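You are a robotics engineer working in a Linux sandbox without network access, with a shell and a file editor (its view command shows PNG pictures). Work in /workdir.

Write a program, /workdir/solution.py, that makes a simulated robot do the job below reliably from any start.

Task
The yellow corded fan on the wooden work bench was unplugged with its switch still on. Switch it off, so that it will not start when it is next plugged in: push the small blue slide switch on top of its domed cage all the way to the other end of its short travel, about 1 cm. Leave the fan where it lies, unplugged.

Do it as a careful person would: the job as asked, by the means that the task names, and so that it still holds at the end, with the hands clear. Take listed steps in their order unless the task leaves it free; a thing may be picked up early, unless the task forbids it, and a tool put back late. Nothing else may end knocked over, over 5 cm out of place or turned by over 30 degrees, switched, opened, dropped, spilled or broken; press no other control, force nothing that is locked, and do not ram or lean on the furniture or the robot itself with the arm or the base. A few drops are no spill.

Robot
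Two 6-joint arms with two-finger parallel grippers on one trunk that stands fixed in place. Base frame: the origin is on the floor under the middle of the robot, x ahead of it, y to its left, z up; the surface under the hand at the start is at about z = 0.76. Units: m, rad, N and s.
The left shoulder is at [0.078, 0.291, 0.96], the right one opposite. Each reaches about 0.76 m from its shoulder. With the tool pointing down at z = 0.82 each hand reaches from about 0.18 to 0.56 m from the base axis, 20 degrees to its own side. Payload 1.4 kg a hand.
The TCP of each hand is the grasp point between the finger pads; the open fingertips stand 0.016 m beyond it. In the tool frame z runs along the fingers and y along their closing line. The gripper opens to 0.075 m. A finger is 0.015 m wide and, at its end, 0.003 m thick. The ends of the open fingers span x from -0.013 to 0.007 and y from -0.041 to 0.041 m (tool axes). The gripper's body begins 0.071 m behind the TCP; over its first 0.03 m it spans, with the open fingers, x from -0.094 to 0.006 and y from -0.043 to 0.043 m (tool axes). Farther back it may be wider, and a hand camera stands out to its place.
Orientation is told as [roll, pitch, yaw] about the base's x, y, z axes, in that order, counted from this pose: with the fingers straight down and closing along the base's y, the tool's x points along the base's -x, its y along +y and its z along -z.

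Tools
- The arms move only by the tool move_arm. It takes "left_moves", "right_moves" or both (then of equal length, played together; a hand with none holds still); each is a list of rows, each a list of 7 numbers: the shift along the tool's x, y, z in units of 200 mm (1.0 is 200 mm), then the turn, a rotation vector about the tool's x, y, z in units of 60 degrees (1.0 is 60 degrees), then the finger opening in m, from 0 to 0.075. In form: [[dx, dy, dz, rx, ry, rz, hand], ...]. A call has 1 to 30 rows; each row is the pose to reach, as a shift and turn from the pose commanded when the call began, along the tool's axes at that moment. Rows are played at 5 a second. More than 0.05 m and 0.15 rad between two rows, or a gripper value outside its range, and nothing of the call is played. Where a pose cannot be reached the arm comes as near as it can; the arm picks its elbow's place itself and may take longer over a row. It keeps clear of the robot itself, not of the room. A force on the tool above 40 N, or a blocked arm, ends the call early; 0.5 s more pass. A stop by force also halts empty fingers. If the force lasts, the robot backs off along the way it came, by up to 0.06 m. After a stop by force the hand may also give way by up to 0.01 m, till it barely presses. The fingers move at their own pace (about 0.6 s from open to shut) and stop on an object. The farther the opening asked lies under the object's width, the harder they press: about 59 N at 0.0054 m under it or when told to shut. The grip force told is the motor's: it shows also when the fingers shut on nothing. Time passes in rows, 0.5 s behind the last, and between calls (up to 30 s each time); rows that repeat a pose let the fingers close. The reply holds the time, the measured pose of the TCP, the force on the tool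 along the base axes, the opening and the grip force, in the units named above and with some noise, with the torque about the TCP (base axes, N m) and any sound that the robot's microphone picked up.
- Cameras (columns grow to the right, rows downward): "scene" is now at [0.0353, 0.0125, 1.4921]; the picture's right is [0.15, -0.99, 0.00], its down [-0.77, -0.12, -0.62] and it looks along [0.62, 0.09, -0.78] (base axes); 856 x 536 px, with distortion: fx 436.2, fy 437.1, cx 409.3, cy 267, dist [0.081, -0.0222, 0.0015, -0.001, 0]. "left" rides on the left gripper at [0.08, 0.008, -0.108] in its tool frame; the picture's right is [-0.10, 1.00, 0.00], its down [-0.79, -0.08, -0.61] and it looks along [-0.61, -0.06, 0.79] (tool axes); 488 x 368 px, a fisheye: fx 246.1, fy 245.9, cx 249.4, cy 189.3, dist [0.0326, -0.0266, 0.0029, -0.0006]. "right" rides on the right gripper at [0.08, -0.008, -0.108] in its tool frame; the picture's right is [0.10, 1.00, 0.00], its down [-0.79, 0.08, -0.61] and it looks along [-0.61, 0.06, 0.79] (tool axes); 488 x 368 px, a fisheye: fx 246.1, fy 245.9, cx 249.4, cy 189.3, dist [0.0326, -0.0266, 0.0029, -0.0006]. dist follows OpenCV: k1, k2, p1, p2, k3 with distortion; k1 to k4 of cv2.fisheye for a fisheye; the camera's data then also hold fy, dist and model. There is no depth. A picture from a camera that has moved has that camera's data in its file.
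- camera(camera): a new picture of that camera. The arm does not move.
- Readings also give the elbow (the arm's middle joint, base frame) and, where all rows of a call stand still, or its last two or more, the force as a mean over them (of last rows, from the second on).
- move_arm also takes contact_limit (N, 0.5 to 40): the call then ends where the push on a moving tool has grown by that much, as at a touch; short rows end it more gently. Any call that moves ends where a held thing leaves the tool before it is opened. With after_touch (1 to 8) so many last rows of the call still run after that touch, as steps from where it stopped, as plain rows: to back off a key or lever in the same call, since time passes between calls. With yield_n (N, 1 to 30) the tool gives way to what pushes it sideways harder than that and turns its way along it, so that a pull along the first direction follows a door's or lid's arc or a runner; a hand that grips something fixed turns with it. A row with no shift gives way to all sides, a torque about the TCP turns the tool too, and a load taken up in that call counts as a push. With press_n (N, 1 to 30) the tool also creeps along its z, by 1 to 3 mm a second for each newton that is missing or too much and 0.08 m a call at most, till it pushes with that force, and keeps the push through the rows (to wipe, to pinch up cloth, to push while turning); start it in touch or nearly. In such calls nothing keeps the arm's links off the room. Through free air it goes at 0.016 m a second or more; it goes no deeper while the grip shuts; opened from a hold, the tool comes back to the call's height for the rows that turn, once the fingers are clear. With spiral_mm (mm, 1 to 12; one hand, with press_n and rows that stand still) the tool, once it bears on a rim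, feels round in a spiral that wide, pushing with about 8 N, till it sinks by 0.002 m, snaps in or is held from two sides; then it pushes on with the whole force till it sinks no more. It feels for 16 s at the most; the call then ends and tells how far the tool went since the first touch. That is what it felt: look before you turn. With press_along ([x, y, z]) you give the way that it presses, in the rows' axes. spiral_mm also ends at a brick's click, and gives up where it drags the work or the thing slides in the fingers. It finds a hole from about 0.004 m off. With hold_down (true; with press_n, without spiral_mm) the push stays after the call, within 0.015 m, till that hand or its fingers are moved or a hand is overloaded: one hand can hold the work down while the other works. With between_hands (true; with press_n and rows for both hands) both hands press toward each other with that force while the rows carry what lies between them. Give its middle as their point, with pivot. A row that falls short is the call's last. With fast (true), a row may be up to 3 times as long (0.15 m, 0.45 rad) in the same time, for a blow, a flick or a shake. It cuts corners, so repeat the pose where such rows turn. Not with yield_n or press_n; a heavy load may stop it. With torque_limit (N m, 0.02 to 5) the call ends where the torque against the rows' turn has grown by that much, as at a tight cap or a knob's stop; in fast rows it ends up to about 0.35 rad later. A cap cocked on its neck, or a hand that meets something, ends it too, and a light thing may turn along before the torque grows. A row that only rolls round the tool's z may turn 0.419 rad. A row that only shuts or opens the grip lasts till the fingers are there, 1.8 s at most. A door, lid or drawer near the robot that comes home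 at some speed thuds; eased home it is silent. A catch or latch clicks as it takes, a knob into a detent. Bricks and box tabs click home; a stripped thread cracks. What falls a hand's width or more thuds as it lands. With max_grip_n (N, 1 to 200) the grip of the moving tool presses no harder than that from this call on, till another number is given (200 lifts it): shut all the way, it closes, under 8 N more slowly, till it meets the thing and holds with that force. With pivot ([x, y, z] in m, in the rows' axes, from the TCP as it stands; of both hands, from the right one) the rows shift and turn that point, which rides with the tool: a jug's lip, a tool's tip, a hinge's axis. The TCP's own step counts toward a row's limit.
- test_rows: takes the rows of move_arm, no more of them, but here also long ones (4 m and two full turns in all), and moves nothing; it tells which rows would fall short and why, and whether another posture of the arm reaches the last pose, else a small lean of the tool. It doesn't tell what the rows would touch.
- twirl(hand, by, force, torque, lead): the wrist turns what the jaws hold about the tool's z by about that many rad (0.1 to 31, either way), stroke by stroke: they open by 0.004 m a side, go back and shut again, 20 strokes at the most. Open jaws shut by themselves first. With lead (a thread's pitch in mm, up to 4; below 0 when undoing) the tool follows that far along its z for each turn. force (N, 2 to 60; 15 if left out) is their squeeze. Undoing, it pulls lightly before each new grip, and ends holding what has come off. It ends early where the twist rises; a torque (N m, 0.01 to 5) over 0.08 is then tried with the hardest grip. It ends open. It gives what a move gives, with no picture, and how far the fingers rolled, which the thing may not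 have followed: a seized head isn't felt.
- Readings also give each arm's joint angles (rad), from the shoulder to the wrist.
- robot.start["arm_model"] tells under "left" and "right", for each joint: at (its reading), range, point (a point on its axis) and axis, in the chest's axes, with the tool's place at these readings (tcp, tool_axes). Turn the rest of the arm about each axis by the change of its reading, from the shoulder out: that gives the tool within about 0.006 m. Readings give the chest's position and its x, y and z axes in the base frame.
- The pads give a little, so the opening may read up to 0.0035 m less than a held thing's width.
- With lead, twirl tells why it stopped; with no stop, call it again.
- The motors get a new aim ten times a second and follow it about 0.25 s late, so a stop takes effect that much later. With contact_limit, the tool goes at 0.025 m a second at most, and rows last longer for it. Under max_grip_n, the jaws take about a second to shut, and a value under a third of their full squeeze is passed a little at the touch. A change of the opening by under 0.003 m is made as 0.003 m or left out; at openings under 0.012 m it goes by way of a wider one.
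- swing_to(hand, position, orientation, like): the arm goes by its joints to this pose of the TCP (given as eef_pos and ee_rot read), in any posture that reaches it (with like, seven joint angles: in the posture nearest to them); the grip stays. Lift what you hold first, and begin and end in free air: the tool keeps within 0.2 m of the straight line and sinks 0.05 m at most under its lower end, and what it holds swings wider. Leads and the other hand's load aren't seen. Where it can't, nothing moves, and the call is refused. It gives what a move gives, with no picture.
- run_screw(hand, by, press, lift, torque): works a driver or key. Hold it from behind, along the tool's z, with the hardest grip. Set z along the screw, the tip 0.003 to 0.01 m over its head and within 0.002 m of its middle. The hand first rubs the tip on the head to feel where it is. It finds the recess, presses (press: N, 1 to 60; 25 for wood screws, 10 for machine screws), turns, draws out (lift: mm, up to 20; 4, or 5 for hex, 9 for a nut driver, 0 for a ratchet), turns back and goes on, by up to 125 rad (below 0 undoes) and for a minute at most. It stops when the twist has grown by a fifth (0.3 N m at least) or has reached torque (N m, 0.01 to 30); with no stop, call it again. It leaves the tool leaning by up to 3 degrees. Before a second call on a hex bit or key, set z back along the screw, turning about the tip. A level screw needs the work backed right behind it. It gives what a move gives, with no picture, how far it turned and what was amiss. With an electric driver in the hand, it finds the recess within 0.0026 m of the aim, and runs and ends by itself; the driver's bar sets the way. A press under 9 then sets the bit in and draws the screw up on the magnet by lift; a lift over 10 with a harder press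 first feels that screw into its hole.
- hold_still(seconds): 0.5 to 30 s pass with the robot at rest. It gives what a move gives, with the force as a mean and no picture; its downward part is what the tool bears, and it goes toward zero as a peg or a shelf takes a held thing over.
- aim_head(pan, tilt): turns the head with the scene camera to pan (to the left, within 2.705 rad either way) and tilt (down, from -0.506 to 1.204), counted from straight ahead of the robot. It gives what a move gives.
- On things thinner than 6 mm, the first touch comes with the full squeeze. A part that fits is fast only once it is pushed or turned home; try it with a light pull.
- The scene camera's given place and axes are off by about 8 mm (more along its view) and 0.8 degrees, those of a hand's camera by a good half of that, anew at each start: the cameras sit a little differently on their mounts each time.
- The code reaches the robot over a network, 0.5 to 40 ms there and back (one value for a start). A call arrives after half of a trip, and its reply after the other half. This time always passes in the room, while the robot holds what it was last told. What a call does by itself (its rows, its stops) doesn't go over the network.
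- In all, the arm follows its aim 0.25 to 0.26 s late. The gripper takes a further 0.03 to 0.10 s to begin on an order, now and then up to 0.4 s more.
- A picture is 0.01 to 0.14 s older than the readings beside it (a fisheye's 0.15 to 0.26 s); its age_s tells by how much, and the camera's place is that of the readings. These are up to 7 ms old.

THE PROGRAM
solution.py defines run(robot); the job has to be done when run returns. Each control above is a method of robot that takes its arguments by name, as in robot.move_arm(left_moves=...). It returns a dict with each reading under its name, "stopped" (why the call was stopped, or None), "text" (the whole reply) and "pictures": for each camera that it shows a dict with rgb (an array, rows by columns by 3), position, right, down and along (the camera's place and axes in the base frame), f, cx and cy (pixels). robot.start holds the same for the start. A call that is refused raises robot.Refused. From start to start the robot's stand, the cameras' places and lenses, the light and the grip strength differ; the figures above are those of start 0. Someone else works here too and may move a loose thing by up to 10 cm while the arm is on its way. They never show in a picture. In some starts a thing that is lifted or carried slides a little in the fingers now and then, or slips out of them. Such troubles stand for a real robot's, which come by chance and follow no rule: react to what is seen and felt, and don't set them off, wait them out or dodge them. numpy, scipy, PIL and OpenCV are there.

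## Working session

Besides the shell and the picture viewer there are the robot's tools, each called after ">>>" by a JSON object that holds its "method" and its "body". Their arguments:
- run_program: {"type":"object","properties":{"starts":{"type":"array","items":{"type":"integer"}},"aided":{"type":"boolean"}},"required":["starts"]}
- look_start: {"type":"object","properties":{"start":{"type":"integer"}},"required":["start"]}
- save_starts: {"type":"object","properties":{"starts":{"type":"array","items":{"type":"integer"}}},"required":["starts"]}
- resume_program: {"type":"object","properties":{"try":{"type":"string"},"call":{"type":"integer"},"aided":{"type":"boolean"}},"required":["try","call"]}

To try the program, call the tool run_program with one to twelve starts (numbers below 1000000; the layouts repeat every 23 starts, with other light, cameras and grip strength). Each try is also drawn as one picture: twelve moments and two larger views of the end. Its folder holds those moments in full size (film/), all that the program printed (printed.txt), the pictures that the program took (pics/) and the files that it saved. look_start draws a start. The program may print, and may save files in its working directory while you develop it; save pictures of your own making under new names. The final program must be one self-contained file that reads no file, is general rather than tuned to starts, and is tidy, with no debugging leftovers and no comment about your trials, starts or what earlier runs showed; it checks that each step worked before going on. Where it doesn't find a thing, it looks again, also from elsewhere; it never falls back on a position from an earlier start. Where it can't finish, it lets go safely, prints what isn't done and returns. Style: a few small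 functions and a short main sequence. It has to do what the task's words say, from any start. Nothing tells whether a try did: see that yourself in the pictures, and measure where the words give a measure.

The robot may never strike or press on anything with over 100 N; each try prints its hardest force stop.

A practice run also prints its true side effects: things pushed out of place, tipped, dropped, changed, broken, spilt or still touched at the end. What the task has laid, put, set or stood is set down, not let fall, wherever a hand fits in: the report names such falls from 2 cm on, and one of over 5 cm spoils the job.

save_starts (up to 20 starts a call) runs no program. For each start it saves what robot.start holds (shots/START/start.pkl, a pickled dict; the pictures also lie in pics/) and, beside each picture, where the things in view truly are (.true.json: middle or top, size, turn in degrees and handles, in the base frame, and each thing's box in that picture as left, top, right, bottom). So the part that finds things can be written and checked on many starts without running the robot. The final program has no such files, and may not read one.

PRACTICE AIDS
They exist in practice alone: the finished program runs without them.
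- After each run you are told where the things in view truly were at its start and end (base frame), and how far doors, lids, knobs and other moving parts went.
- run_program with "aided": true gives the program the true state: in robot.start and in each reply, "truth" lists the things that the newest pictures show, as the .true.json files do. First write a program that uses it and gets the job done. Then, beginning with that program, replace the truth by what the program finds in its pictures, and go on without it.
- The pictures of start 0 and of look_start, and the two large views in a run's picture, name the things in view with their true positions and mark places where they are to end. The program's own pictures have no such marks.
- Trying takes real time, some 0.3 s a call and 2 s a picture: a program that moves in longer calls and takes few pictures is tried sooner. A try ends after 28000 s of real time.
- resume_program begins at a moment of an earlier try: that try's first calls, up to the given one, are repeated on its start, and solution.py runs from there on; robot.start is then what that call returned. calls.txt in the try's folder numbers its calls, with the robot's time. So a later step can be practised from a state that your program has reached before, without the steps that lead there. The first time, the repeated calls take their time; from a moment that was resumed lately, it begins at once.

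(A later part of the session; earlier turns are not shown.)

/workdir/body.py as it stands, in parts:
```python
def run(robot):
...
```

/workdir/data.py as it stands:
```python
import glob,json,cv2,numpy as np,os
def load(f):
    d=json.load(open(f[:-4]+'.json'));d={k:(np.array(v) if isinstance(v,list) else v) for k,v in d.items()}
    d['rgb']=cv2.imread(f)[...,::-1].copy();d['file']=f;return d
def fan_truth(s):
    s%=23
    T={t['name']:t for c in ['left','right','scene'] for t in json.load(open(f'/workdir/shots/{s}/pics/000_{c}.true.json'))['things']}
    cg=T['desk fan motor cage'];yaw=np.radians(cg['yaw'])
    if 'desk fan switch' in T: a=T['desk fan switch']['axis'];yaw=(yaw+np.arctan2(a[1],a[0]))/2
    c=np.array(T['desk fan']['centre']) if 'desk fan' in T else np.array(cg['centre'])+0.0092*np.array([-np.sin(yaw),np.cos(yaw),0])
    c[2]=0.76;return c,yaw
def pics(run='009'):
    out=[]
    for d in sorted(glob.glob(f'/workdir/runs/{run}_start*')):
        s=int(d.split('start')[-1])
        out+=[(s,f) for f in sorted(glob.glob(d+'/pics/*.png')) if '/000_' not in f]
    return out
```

View /workdir/m.png

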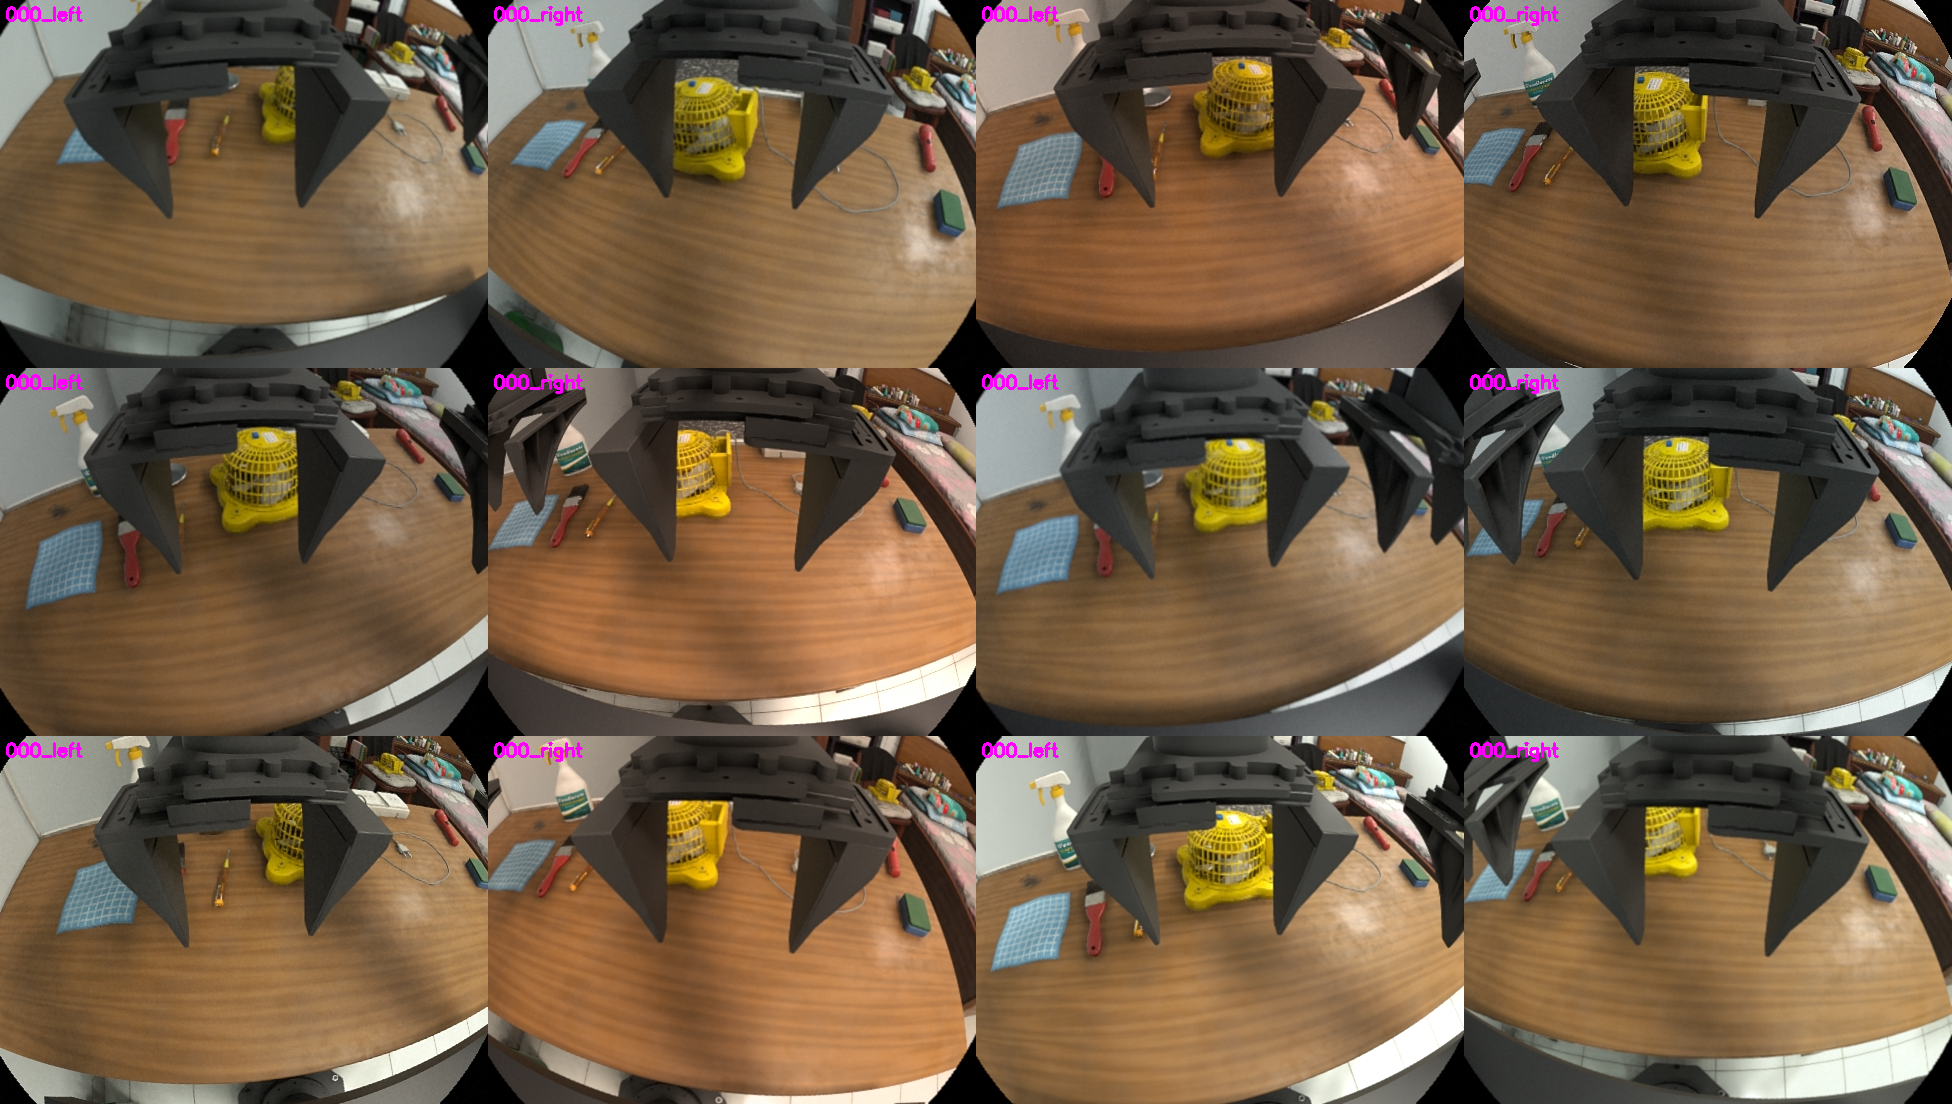

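View /workdir/m2.png

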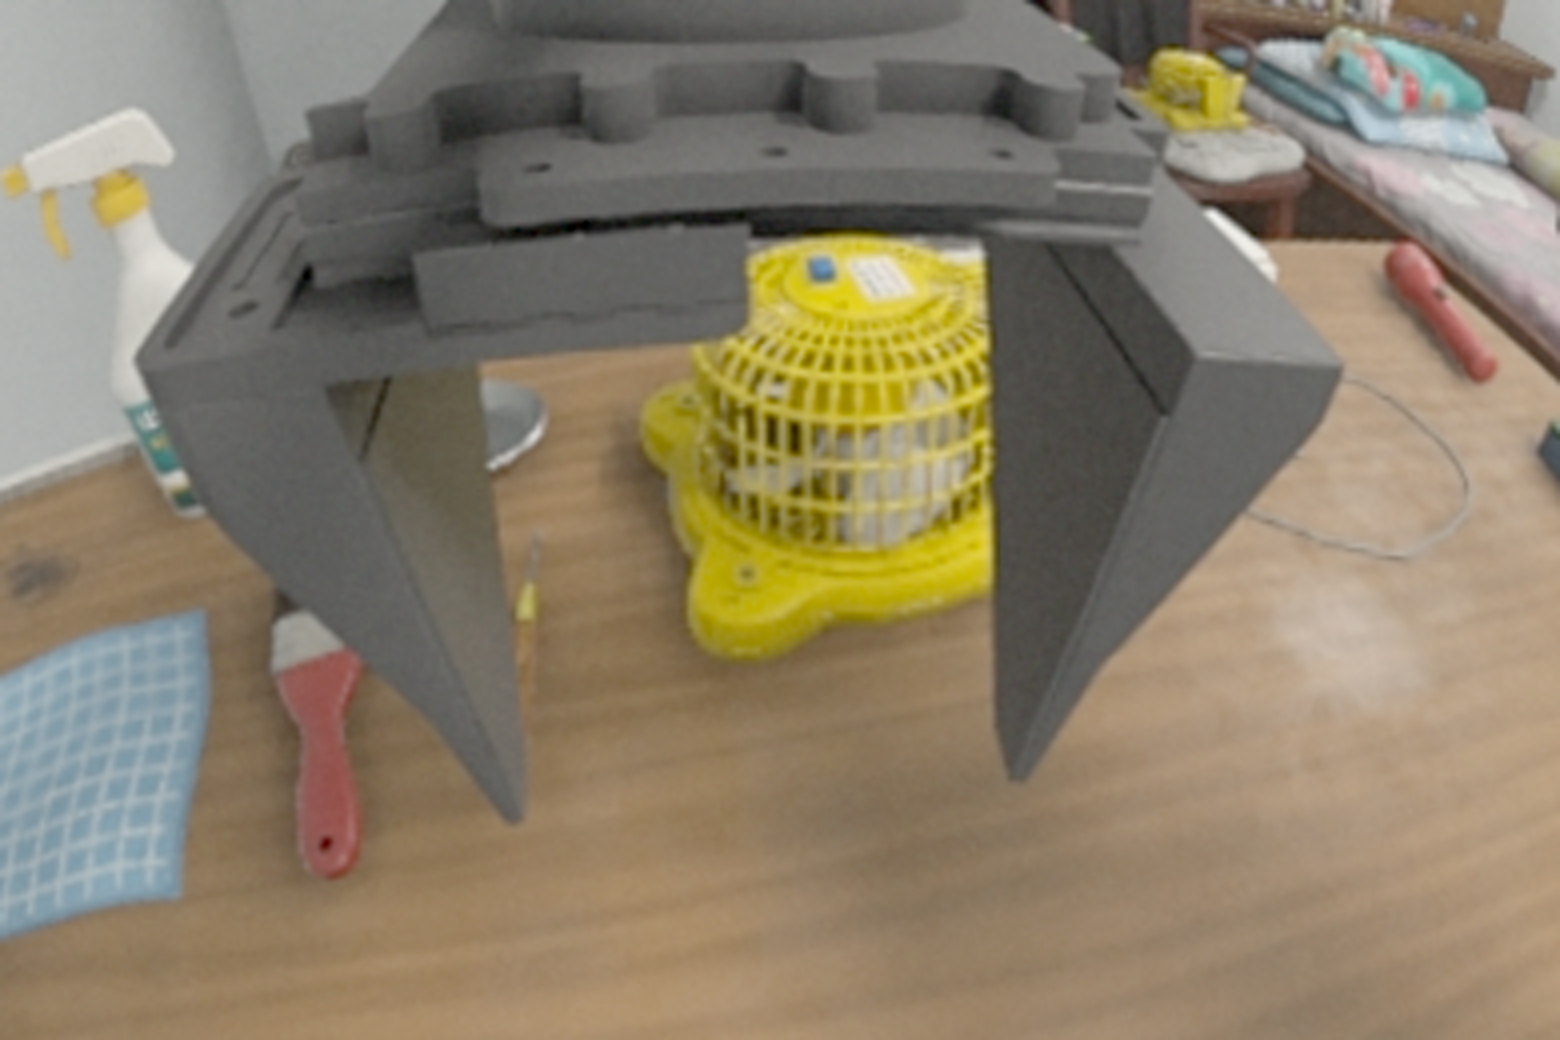

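```bash
cd /workdir && cat > v1.py <<'E'
import numpy as np, cv2
from scipy.spatial.transform import Rotation as Ro
from scipy.optimize import least_squares
from scipy.ndimage import map_coordinates

def rot(rpy): return Ro.from_euler('xyz',rpy).as_matrix()@np.diag([-1.,1,-1])

class View:
    def __init__(s,pic,shift=(0,0,0)):
        s.rgb=np.asarray(pic['rgb']);s.pos=np.array(pic['position'])+shift
        s.axes=Ro.from_matrix(np.array([pic['right'],pic['down'],pic['along']]).T).as_matrix()
        s.K=np.array([[pic['f'],0,pic['cx']],[0,pic['fy'],pic['cy']],[0,0,1.]]);s.dist=np.array(pic['dist'],float)
        s.fisheye=pic['model']=='fisheye'
    def plane(s,pts):
        c=(pts-s.pos)@s.axes
        return c[:,:2]/np.maximum(c[:,2:],1e-3)
    def pixels(s,pts):
        xy=s.plane(np.atleast_2d(pts))
        if s.fisheye: return cv2.fisheye.distortPoints(xy[None],s.K,s.dist)[0]
        return cv2.projectPoints(np.c_[xy,np.ones(len(xy))],np.zeros(3),np.zeros(3),s.K,s.dist)[0][:,0]
    def ray(s,px):
        f=cv2.fisheye.undistortPoints if s.fisheye else cv2.undistortPoints
        d=s.axes@np.r_[f(np.array([[px]],float),s.K,s.dist).ravel(),1]
        return d/np.linalg.norm(d)

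def find_tip(view,guess):
    u,v=np.round(guess).astype(int)-24
    patch=cv2.resize(cv2.GaussianBlur(view.rgb[v:v+60,u:u+48,0].astype(np.float32),(0,0),0.6),None,fx=4,fy=4,interpolation=cv2.INTER_CUBIC)
    dark=patch<(np.percentile(patch,4)+np.median(patch[:120]))/2
    n,lab,st,_=cv2.connectedComponentsWithStats(dark.astype(np.uint8))
    rows,cols=np.nonzero(lab==1+np.argmax(st[1:,cv2.CC_STAT_AREA]))
    end=rows<rows.min()+6
    return (np.array([cols[end].mean(),rows.min()])+0.5)/4-0.5+[u,v]

def camera_offset(rep,side,pic):
    view=View(pic);R=rot(rep[side+'_ee_rot']);y=rep[side+'_finger_gap']/2+0.0015
    tips=rep[side+'_eef_pos']+np.array([[0.005,-y,0.016],[0.005,y,0.016]])@R.T
    seen=np.array([find_tip(view,g) for g in view.pixels(tips)])
    r=least_squares(lambda d:(view.pixels(tips-R@d)-seen).ravel(),np.zeros(3),x_scale=0.001)
    return r.x,r.fun,seen
E
cat > t1.py <<'E'
from v1 import *
import pickle
np.set_printoptions(precision=1,suppress=True,linewidth=160)
ims=[];D={'left':[],'right':[]}
for s in range(23):
    st=pickle.load(open(f'shots/{s}/start.pkl','rb'))
    for h in D:
        d,f,seen=camera_offset(st,h,st['pictures'][h]);D[h].append(d*1000)
        print(s,h,d*1000,f,end=' | ' if h=='left' else '\n')
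        for p in seen:
            u,v=np.round(p).astype(int)-16;c=cv2.resize(st['pictures'][h]['rgb'][v:v+32,u:u+32,::-1],None,fx=4,fy=4,interpolation=cv2.INTER_CUBIC)
            cv2.circle(c,tuple(np.round((p-[u,v]+.5)*4-.5).astype(int).tolist()),2,(0,255,0),-1);ims.append(c)
for h in D: print(h,np.mean(D[h],0),np.std(D[h],0))
while len(ims)%12: ims.append(ims[0]*0)
cv2.imwrite('m.png',np.vstack([np.hstack(ims[k:k+12]) for k in range(0,len(ims),12)]))
E
python3 t1.py
```

```text
0 left [-2.2  3.   2.6] [-0.  -0.2  0.   0.2] | 0 right [-4.6  0.7  5.2] [ 0.  -0.1 -0.   0.1]
1 left [-6.1 -1.7  1.5] [-0.  -0.1  0.   0.1] | 1 right [1.6 1.4 1.2] [-0.   0.7  0.1 -0.7]
2 left [1.2 1.6 1.4] [-0.  -0.2  0.   0.2] | 2 right [-6.2 -7.2  1.7] [-0.   0.2  0.  -0.2]
3 left [ 4.   2.7 -1. ] [-0.  -0.1  0.   0.1] | 3 right [4.  2.8 2.7] [ 0.  -0.3 -0.   0.3]
4 left [ 4.7  0.1 -6.6] [-0.1 -1.2  0.1  1.2] | 4 right [-9.1  0.2  2.7] [ 0.  -0.2 -0.   0.2]
5 left [ 1.2  7.2 -3.3] [-0.1 -0.5  0.   0.5] | 5 right [-5.  -0.9  1.8] [ 0.  -0.3 -0.   0.4]
6 left [ 4.2  3.3 -5.4] [ 0.   0.1 -0.  -0.1] | 6 right [-5.4 -0.6 -1. ] [-0.   0.2  0.  -0.2]
7 left [-2.9  1.7 -9.1] [-0.  -0.4  0.   0.4] | 7 right [ 1.3 -5.2 -0.8] [ 0.  -0.6 -0.1  0.6]
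8 left [-2.9  2.3  7.2] [ 0.   0.4 -0.  -0.4] | 8 right [-1.6  0.5 -1.1] [-0.   0.1  0.  -0.1]
9 left [-6.4 -0.9  1. ] [-0. -0.  0.  0.] | 9 right [-5.5 -5.5  3.6] [ 0.  -0.2 -0.   0.3]
10 left [ 2.2  2.2 -7.5] [ 0.   0.3 -0.  -0.3] | 10 right [-1.9  2.2  7. ] [ 0.  -0.1 -0.   0.1]
11 left [-0.8 -2.8  9.8] [-0.  -0.5  0.   0.5] | 11 right [-10.1   4.4   4. ] [ 0. -0. -0.  0.]
12 left [-0.6 -0.8  1.8] [ 0.   0.4 -0.  -0.4] | 12 right [-4.6  3.1  2.1] [-0.   0.1  0.  -0.1]
13 left [ 3.8  3.3 -5.5] [-0.1 -0.9  0.1  0.8] | 13 right [ 2.7 -2.3  6.4] [ 0.  -0.3 -0.   0.3]
14 left [-4.6  1.   6.8] [-0.  -0.1  0.   0.1] | 14 right [-2.1  1.   2.2] [-0.  0.  0. -0.]
15 left [-1.4  1.5  2.2] [ 0.  0. -0. -0.] | 15 right [-3.  -3.9  0. ] [-0.   0.1  0.  -0.1]
16 left [-2.7 -4.8 -2.5] [-0.  -0.2  0.   0.2] | 16 right [-2.7 -4.6 -1.5] [ 0.  -0.4 -0.   0.4]
17 left [-6.7  1.6  2.8] [-0.  -0.3  0.   0.3] | 17 right [-2.8  1.2  3.4] [ 0.  -0.1 -0.   0.1]
18 left [-8.5  5.7  6.8] [ 0.   0.2 -0.  -0.2] | 18 right [-0.6 -0.3  2.1] [ 0.  -0.6 -0.1  0.6]
19 left [-11.9   3.6  14.1] [-0.1 -0.5  0.   0.5] | 19 right [-2.7  1.5 -0.2] [ 0.  -0.2 -0.   0.2]
20 left [-0.1 -1.3  2.2] [ 0.   0.2 -0.  -0.2] | 20 right [ 0.  -0.4 -1.7] [-0.  0.  0. -0.]
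21 left [ 0.4 -6.6 -1.1] [-0.  -0.3  0.   0.3] | 21 right [-3.8 -2.4  1.1] [-0.   0.4  0.  -0.4]
22 left [-3.4 -1.  -0.4] [-0.  -0.3  0.   0.3] | 22 right [-7.3  1.   6.5] [-0.   0.2  0.  -0.2]
left [-1.7  0.9  0.8] [4.2 3.1 5.6]
right [-3.  -0.6  2.1] [3.5 2.9 2.5]
```

View /workdir/m.png

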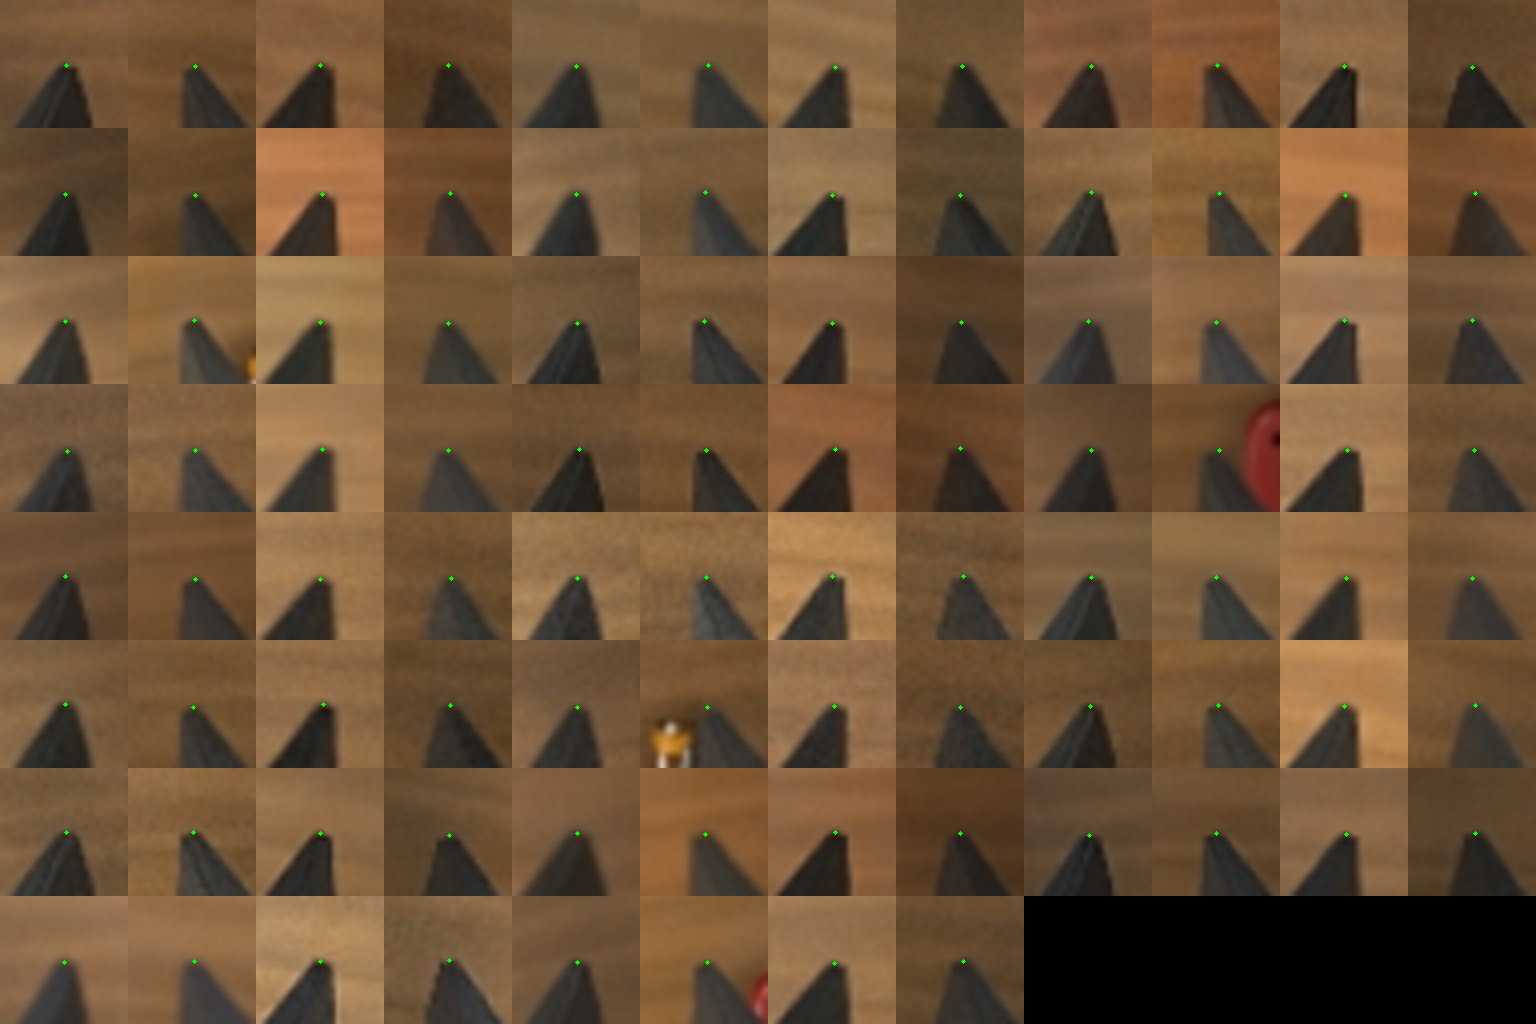

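```bash
cd /workdir && cat > v2.py <<'E'
from v1 import *
DIM=dict(rc=.080,h1=.108,r2=.075,h2=.118,r3=.060,h3=.129,r4=.035,h4=.1385,  rb=.099,re=.0305,eo=.078,hb0=.004,hb1=.022,hb2=.032,inset=.006,
  py=-.105,pt=.004,px1=.060,px0=.045,ph1=.130,ph0=.045,rx=.040,rh1=.122,rh0=.05,ry=-.065)
def lathe(profile,x=0,y=0,n=48):
    a=np.linspace(0,2*np.pi,n,endpoint=False)
    return np.vstack([np.c_[x+r*np.cos(a),y+r*np.sin(a),np.full(n,h)] for r,h in profile])
def parts(D):
    g=type('G',(),D)
    base=lambda r:[(r-g.inset/2,0),(r,g.hb0),(r,g.hb1),(r-g.inset,g.hb2)]
    P=[lathe([(g.rc,.034),(g.rc,g.h1),(g.r2,g.h2),(g.r3,g.h3),(g.r4,g.h4),(0.01,.140)]),lathe(base(g.rb))]
    P+=[lathe(base(g.re),sx*g.eo,sy*g.eo,24) for sx in(-1,1) for sy in(-1,1)]
    P.append(np.array([[sx*x,g.py+sy*g.pt,h] for sx in(-1,1) for sy in(-1,1) for x,h in((g.px1,g.ph1),(g.px0,g.ph0))]))
    P.append(np.array([[sx*g.rx,y,h] for sx in(-1,1) for y in(g.py,g.ry) for h in(g.rh0,g.rh1)]))
    return P
FAN=parts(DIM)
def yellow(rgb):
    hsv=cv2.cvtColor(cv2.GaussianBlur(rgb.astype(np.float32)/255,(0,0),0.6),cv2.COLOR_RGB2HSV)
    return (hsv[...,0]>38)&(hsv[...,0]<72)&(hsv[...,1]>0.62)&(hsv[...,2]>0.15)
def place(pose,pts): return pose[:3]+Ro.from_rotvec(pose[3:]).apply(pts)
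def outline(view,pose,model=FAN,step=0.004,index=False):
    flats=[view.plane(place(pose,p)).astype(np.float32)*1000 for p in model]
    orders=[cv2.convexHull(f,returnPoints=False).ravel() for f in flats]
    hulls=[f[o] for f,o in zip(flats,orders)]
    A=[];B=[];I=[];off=0
    for k,(p,o) in enumerate(zip(model,orders)):
        loop=np.r_[o,o[0]];run=np.r_[0,np.cumsum(np.linalg.norm(np.diff(p[loop],axis=0),axis=1))]
        at=np.arange(step/2,run[-1],step);j=np.searchsorted(run,at)-1;t=((at-run[j])/(run[j+1]-run[j]))[:,None]
        a=p[loop[j]]*(1-t)+p[loop[j+1]]*t;b=a+(p[loop[j+1]]-p[loop[j]])*0.01
        free=np.array([all(cv2.pointPolygonTest(h,tuple(q),True)<-4 for m,h in enumerate(hulls) if m!=k) for q in view.plane(place(pose,a))*1000])
        A.append(a[free]);B.append(b[free]);I.append(np.c_[loop[j]+off,loop[j+1]+off,t][free]);off+=len(p)
    A=np.vstack(A);B=np.vstack(B);px=view.pixels(place(pose,A));d=view.pixels(place(pose,B))-px
    n=np.c_[d[:,1],-d[:,0]]/np.linalg.norm(d,axis=1,keepdims=True)
    return (A,px,n,np.vstack(I)) if index else (A,px,n)
def draw(view,pose,model=FAN,sc=2):
    im=cv2.resize(view.rgb[...,::-1],None,fx=sc,fy=sc,interpolation=cv2.INTER_CUBIC)
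    A,px,n=outline(view,pose,model)
    for p,q in zip(px,n):
        a=(p+.5)*sc-.5;cv2.circle(im,tuple(np.round(a*16).astype(int).tolist()),16,(255,0,255),-1,cv2.LINE_AA,4)
    return im
E
cat > t2.py <<'E'
from v2 import *
from data import *
ims=[]
for s,f in pics():
    if 'scene' not in f: continue
    v=View(load(f));c,yaw=fan_truth(s);pose=np.r_[c,0,0,yaw]
    im=draw(v,pose,sc=3);u,w=(v.pixels(c+[0,0,.06])[0]*3).astype(int)
    m=cv2.resize(yellow(v.rgb).astype(np.uint8)*255,None,fx=3,fy=3,interpolation=cv2.INTER_NEAREST)
    ims.append(im[w-190:w+190,u-190:u+190]);ims.append(cv2.cvtColor(m,cv2.COLOR_GRAY2BGR)[w-190:w+190,u-190:u+190])
ims=ims[:16]
cv2.imwrite('m.png',np.vstack([np.hstack(ims[k:k+4]) for k in range(0,len(ims),4)]))
E
python3 t2.py
```

```text
(no output)
```

View /workdir/m.png

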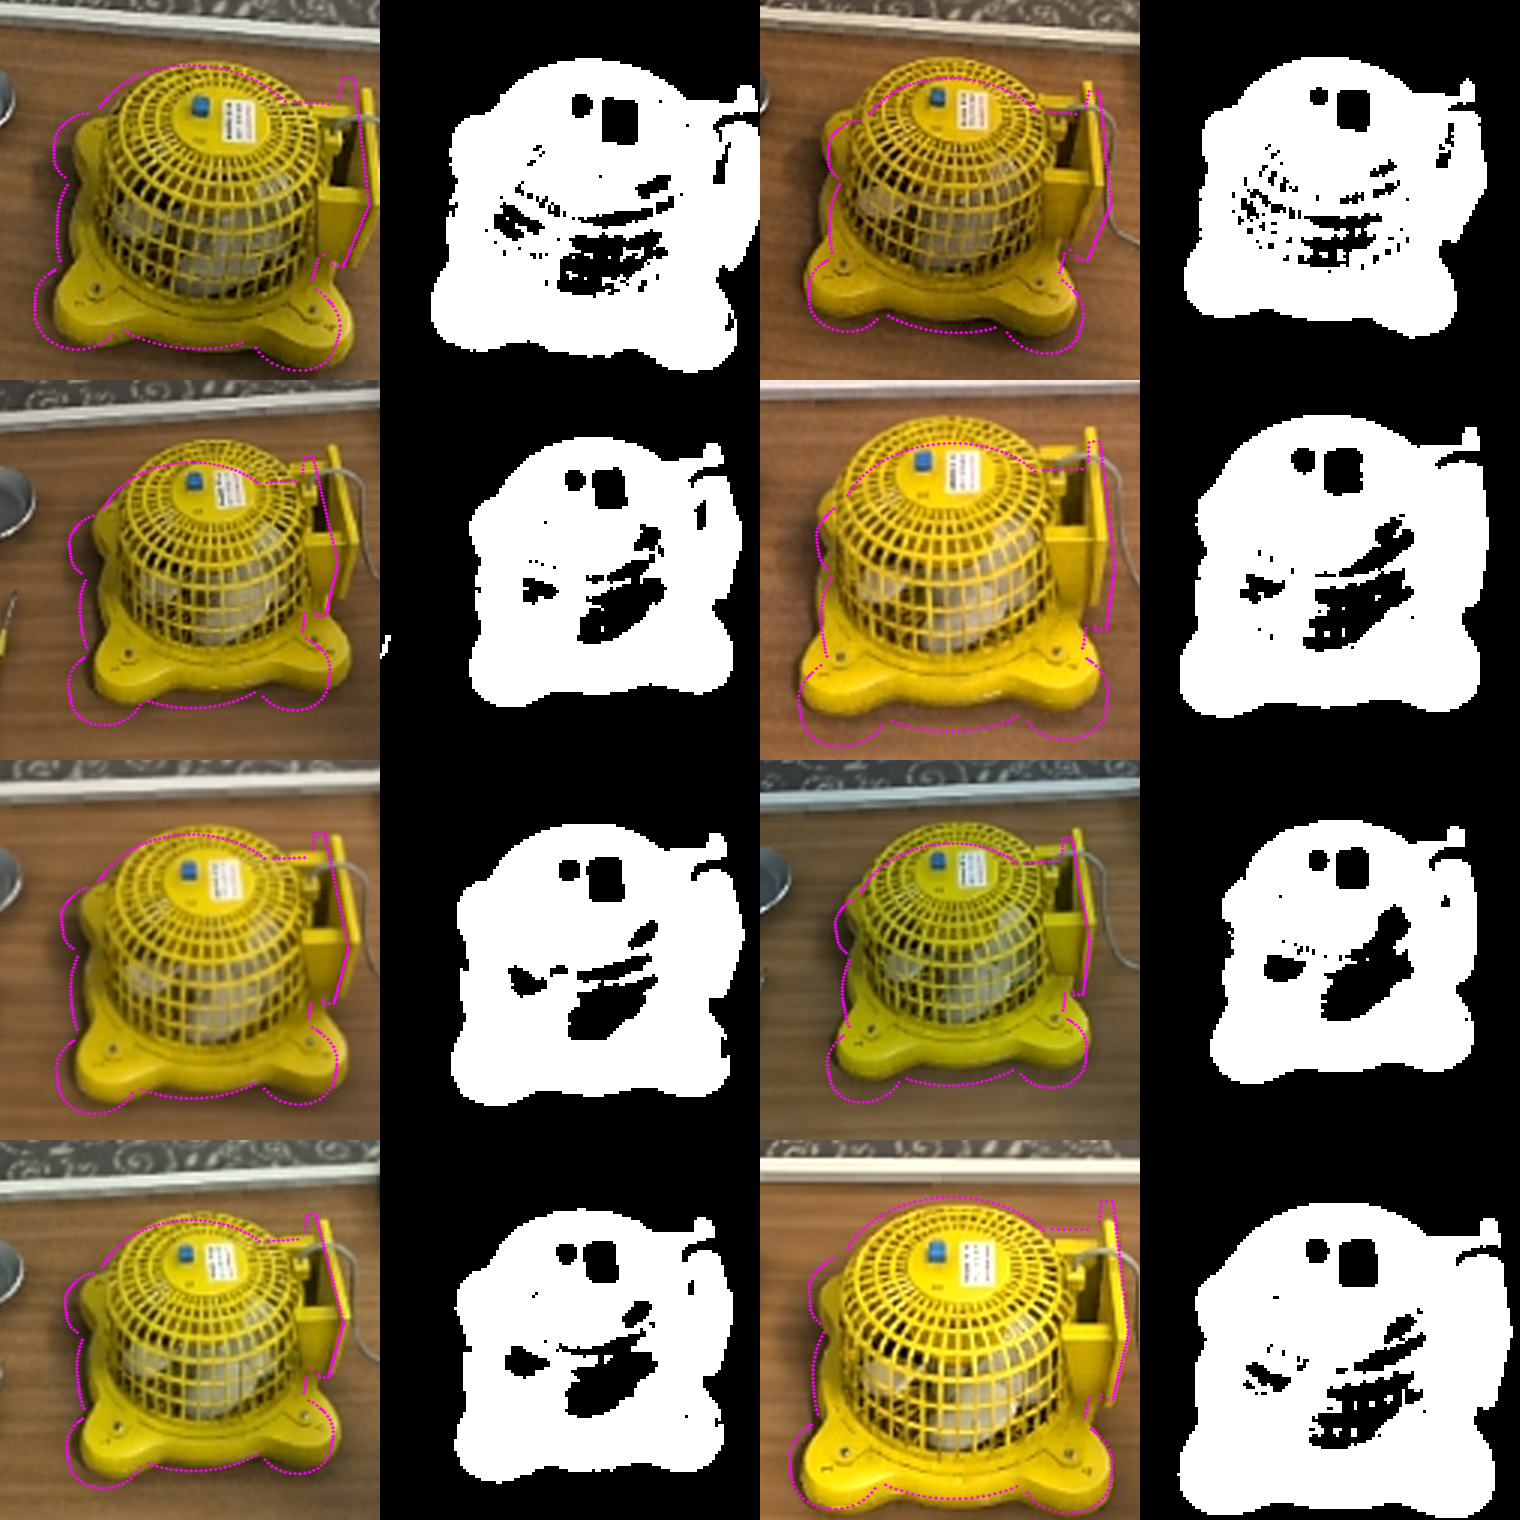

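```bash
cd /workdir && cat > v3.py <<'E'
from v2 import *
def edges(mask,px,n,reach):
    t=np.arange(-reach,reach+.1,0.5)
    at=px[:,None]+t[:,None]*n[:,None]
    val=map_coordinates(mask,[at[...,1],at[...,0]],order=1,cval=np.nan)
    on=val>0.5;last=len(t)-1-np.argmax(on[:,::-1],axis=1);k=np.arange(len(px))
    ok=on.any(axis=1)&(last<len(t)-3);nxt=np.minimum(last+1,len(t)-1)
    ok&=np.isfinite(val[k,np.minimum(last+3,len(t)-1)])
    frac=np.nan_to_num((val[k,last]-.5)/(val[k,last]-val[k,nxt]+1e-9))
    return ok,px+(t[last]+0.5*frac)[:,None]*n
def fan_mask(view):
    m=yellow(view.rgb).astype(np.uint8)
    n,lab,st,_=cv2.connectedComponentsWithStats(cv2.dilate(m,np.ones((5,5))))
    if n<2: return m.astype(np.float32)
    return cv2.GaussianBlur((m*(lab==1+np.argmax(st[1:,4]))).astype(np.float32),(0,0),0.7)
def fit(view,pose,sigma,model=FAN,reaches=(50,40,30,20,12,8,5,4),mask=None):
    mask=fan_mask(view) if mask is None else mask
    def moved(x):
        turn=Ro.from_rotvec(x[3:6])
        return np.r_[view.pos+turn.apply(pose[:3]-view.pos)+x[:3],(turn*Ro.from_rotvec([0,0,x[6]])*Ro.from_rotvec(pose[3:])).as_rotvec()]
    x=np.zeros(7);sigma=np.array(sigma)
    for reach in reaches:
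        A,px,n=outline(view,moved(x),model);ok,e=edges(mask,px,n,reach)
        if ok.sum()<20: return None,0,0
        def res(x):
            d=np.sum((view.pixels(place(moved(x),A[ok]))-e[ok])*n[ok],axis=1);c=reach/5
            return np.r_[np.sign(d)*np.sqrt(np.log1p((d/c)**2))/2,x/sigma]
        x=least_squares(res,x,x_scale=sigma,max_nfev=15).x
    A,px,n=outline(view,moved(x),model);ok,e=edges(mask,px,n,2.5)
    seen=np.all((px>5)&(px<np.array(mask.shape[::-1])-5),axis=1)
    return moved(x),ok.sum()/max(seen.sum(),1),ok.sum()
SC=[.05,.05,.004,.005,.005,.005,.3];HC=[.02,.02,.015,.06,.06,.06,.05]
E
cat > t3.py <<'E'
from v3 import *
from data import *
import time,pickle,sys
np.set_printoptions(precision=1,suppress=True,linewidth=160)
ims={};out=[]
for s,f in pics():
    v=View(load(f));c,yaw=fan_truth(s);pose=np.r_[c,0,0,yaw];t=time.time()
    p,q,n=fit(v,pose,SC if 'scene' in f else HC)
    print(s,f.split('/')[-1],(p-pose)[:3]*1000,np.degrees(p-pose)[3:],'%.2f %d %.2fs'%(q,n,time.time()-t))
    out.append((s,f,p))
    if 'scene' not in f: ims.setdefault(s,[]).append(draw(v,p,sc=1)[::-1,::-1])
pickle.dump(out,open('fits.pkl','wb'))
cv2.imwrite('m.png',np.vstack([np.hstack([ims[s][k] for k in (0,2,3,5)]) for s in (1,3,5,6,9)]))
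E
python3 t3.py
```

```text
1 004_scene.png [ -3.6 -10.9   6.2] [-0.2 -0.2 -0.4] 0.72 184 0.21s
1 006_right.png [ -3.4 -14.1 -17.1] [-0.7  2.3 -2.2] 0.66 180 0.23s
1 008_right.png [ -2.5 -12.8 -17.4] [-0.6  3.5 -3.8] 0.59 119 0.27s
1 010_right.png [  5.   -7.1 -20.1] [ 0.8  3.5 -2.6] 0.66 150 0.24s
1 013_left.png [11.6  7.   0.2] [ 2.9 -0.  -1.5] 0.77 123 0.20s
1 015_left.png [11.1 10.  -4.5] [ 2.4 -1.8  1.6] 0.75 91 0.21s
1 017_left.png [7.  9.7 1.5] [ 2.9 -0.7  2.8] 0.63 80 0.17s
1 018_right.png [  5.3  -7.4 -20.1] [ 0.8  3.3 -2.7] 0.62 142 0.13s
10 005_scene.png [ 6.6  6.1 14. ] [-0.1 -0.5  0.8] 0.81 207 0.17s
10 007_right.png [ 1.7 -7.9  7.3] [-2.3 -3.5  0.2] 0.76 210 0.14s
10 009_right.png [ -1.3 -10.5   4.7] [-2.1 -2.4 -1.7] 0.65 140 0.15s
10 011_right.png [-2.2 -6.9  1.8] [-3.2 -0.1 -1.3] 0.60 145 0.15s
10 014_left.png [ 28.1 -32.4  26.5] [-2.  -3.6 -3.4] 0.68 132 0.24s
10 016_left.png [ 31.9 -31.9  24.7] [-1.3 -3.5 -2.9] 0.63 111 0.22s
10 018_left.png [ 28.1 -23.3  20.9] [-2.1 -2.  -2.3] 0.53 95 0.25s
10 019_right.png [-2.  -6.6  1.8] [-3.  -0.2 -1.2] 0.60 145 0.24s
11 005_scene.png [  6.  -18.2  19.1] [-0.1 -0.6 -0.2] 0.73 187 0.32s
11 007_right.png [ 1.1  9.9 15.6] [ 1.8 -4.3  1.7] 0.61 172 0.24s
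11 009_right.png [-0.4  1.4 12.5] [ 1.2 -4.3 -0.1] 0.66 153 0.25s
11 012_right.png [-4.2  0.9  9. ] [-1.3 -0.6 -1. ] 0.54 136 0.14s
11 014_left.png [ -3.6  21.8 -13.1] [ 3.2  3.  -2.2] 0.80 114 0.13s
11 016_left.png [ 4.9 21.6 -9.8] [ 2.4  1.3 -2.1] 0.52 60 0.18s
11 019_left.png [ -2.6  17.8 -12.4] [1.2 2.4 2.6] 0.55 64 0.16s
11 020_right.png [-4.7  0.5  8.8] [-1.7 -0.3 -1.1] 0.56 139 0.15s
12 005_scene.png [17.9  3.2  9.9] [ 0.1 -0.4 -0.7] 0.84 210 0.18s
12 007_right.png [-8.6 14.6  7.7] [ 0.5 -2.3  5.2] 0.63 175 0.15s
12 009_right.png [-7.5  2.4  2.4] [-0.9  0.1  4.8] 0.57 127 0.16s
12 012_right.png [-11.6   2.5   3.2] [0.2 0.6 3.9] 0.62 137 0.14s
12 014_left.png [ 20.6 -16.2  18.2] [-0.8 -1.6 -0.2] 0.63 117 0.13s
12 016_left.png [ 12.9 -10.2  14.7] [-3.3 -2.4  1.5] 0.53 69 0.13s
12 019_left.png [ 13.7 -10.1  13.7] [-4.8 -2.7  0.2] 0.63 99 0.15s
12 020_right.png [-10.9   2.8   3.6] [0.4 0.2 3.6] 0.62 136 0.16s
2 005_scene.png [  3.3 -11.5   8. ] [-0.1 -0.2 -0.5] 0.74 189 0.20s
2 007_right.png [-2.  15.5  0.7] [ 2.  -2.3  0.3] 0.73 204 0.20s
2 009_right.png [-2.  10.5  0.2] [ 2.2 -2.   0.2] 0.61 128 0.18s
2 011_right.png [-0.8 12.1 -2.9] [ 2.4 -0.4  0.8] 0.68 152 0.19s
2 014_left.png [15.8  5.1  2.4] [ 2.6  0.3 -1.6] 0.71 120 0.19s
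2 016_left.png [11.5  4.5  3.3] [ 0.8 -0.8  0.6] 0.54 65 0.13s
2 018_left.png [10.5  3.5  1.2] [-0.6 -0.2 -0.3] 0.71 91 0.14s
2 019_right.png [-0.5 12.1 -2.8] [ 2.4 -0.5  0.8] 0.65 147 0.15s
3 004_scene.png [ 5.  -6.6 21.5] [ 0.1 -0.7 -1. ] 0.74 189 0.20s
3 006_right.png [ 1.7 -8.1 -3.4] [-1.3 -2.1  1. ] 0.74 204 0.14s
3 008_right.png [  3.5 -10.7  -7.6] [-1.7 -0.5  1.3] 0.64 141 0.19s
3 011_right.png [ 7.4 -4.1 -5.6] [-0.7 -0.2  3.1] 0.67 161 0.14s
3 013_left.png [ 23.5 -19.2  16.1] [-1.5 -1.6 -1.1] 0.60 111 0.16s
3 015_left.png [15.9 -9.6 13.3] [-2.9 -1.9  1. ] 0.53 70 0.17s
3 018_left.png [ 14.8 -10.4  11.4] [-4.5 -2.5  1.9] 0.58 91 0.13s
3 019_right.png [ 8.4 -2.3 -6.7] [ 0.  -0.8  4.3] 0.60 147 0.14s
4 005_scene.png [-0.9 -8.  11. ] [-0.1 -0.3 -0.6] 0.75 194 0.19s
4 007_right.png [-19.1  -3.  -15.5] [-0.5  0.7  1.1] 0.71 188 0.14s
4 009_right.png [-12.7  -9.3 -18. ] [-2.5  3.1  0.8] 0.59 127 0.13s
4 011_right.png [ -8.6  -1.9 -21.5] [-0.2  2.6  3.4] 0.61 141 0.15s
4 014_left.png [ 14.8   8.8 -11.8] [ 1.8  2.3 -1.5] 0.70 109 0.23s
4 016_left.png [16.7 10.  -7.7] [0.7 2.1 0.3] 0.56 66 0.23s
4 018_left.png [15.1  7.5 -9.4] [-1.2  2.3  1.5] 0.69 87 0.22s
4 019_right.png [ -9.2  -3.3 -22.1] [-0.5  2.8  2.1] 0.62 137 0.23s
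5 004_scene.png [-2.8 -2.5 -3.2] [-0.1  0.1 -0.1] 0.83 211 0.22s
5 006_right.png [ 4.5 20.5 20.3] [ 3.1 -5.1 -0.1] 0.69 195 0.14s
5 008_right.png [ 4.4 15.4 18.6] [ 3.7 -4.7  0.5] 0.67 154 0.15s
5 010_right.png [-8.2 12.3 14.7] [1.5 3.6 0.5] 0.62 147 0.15s
5 013_left.png [ 23.4 -28.6  28.6] [-1.3 -3.4 -3.1] 0.62 119 0.15s
5 015_left.png [ 18.4 -19.4  25.5] [-1.9 -5.1  1.7] 0.55 76 0.16s
5 017_left.png [ 17.1 -20.3  22.4] [-3.3 -5.1  2.5] 0.63 97 0.14s
5 018_right.png [-6.6 12.4 15. ] [1.5 2.8 0.6] 0.59 141 0.15s
6 005_scene.png [-5.5 -2.5  5.5] [ 0.  -0.2 -0.5] 0.83 211 0.16s
6 007_right.png [5.6 5.4 9.8] [ 1.9 -2.  -2.1] 0.60 168 0.15s
6 009_right.png [6.1 3.9 6.2] [ 2.5 -0.2 -3.1] 0.60 143 0.13s
6 012_right.png [6.5 6.1 5.5] [ 2.2  0.2 -1.9] 0.54 137 0.14s
6 014_left.png [ 13.6   2.7 -14.7] [ 2.2  2.5 -4.3] 0.73 117 0.13s
6 016_left.png [13.1 10.4 -9.8] [ 2.4  2.5 -1.1] 0.53 62 0.13s
6 019_left.png [ 11.8   7.8 -11. ] [-0.2  2.5  0.6] 0.70 85 0.20s
6 020_right.png [6.1 5.8 5.1] [ 2.2  0.4 -1.9] 0.56 142 0.14s
7 005_scene.png [-2.8 -4.6 15.9] [-0.1 -0.5  0.2] 0.77 197 0.17s
7 007_right.png [6.9 5.4 2.2] [-0.1 -2.8 -0.1] 0.74 205 0.12s
7 009_right.png [8.2 2.7 1.4] [ 0.4 -2.6 -0.6] 0.68 146 0.13s
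7 011_right.png [ 5.3  4.3 -3.1] [-2.3  2.5 -1. ] 0.61 155 0.14s
7 014_left.png [16.6  0.5 -6.1] [ 2.6  0.3 -2.9] 0.76 115 0.13s
7 016_left.png [18.5  5.7 -2.9] [ 1.2 -1.3 -1.7] 0.50 59 0.13s
7 018_left.png [11.4  2.8 -6.9] [-0.6 -0.6  2.9] 0.58 73 0.14s
7 019_right.png [ 5.6  4.  -2.5] [-2.4  1.9 -1.2] 0.59 150 0.25s
9 005_scene.png [ 8.   2.5 14.6] [ 0.1 -0.5 -0.1] 0.77 196 0.18s
9 007_right.png [ 3.  29.1 27.7] [ 2.6 -5.   1.9] 0.61 166 0.15s
9 009_right.png [ 1.  20.4 25.2] [ 2.6 -5.4  0.8] 0.57 132 0.15s
9 012_right.png [-7.7 18.1 20.5] [-0.   0.   1.8] 0.53 123 0.14s
9 014_left.png [17.2  1.4  8.9] [ 2.1 -3.  -2.3] 0.70 113 0.14s
9 016_left.png [14.   5.1  7.1] [ 1.5 -4.4 -0.3] 0.57 69 0.13s
9 019_left.png [ 8.4 -0.9  0.8] [-1.2 -4.   2.8] 0.60 74 0.14s
9 020_right.png [-8.3 17.6 20.4] [-0.4  0.3  1.5] 0.56 130 0.13s
```

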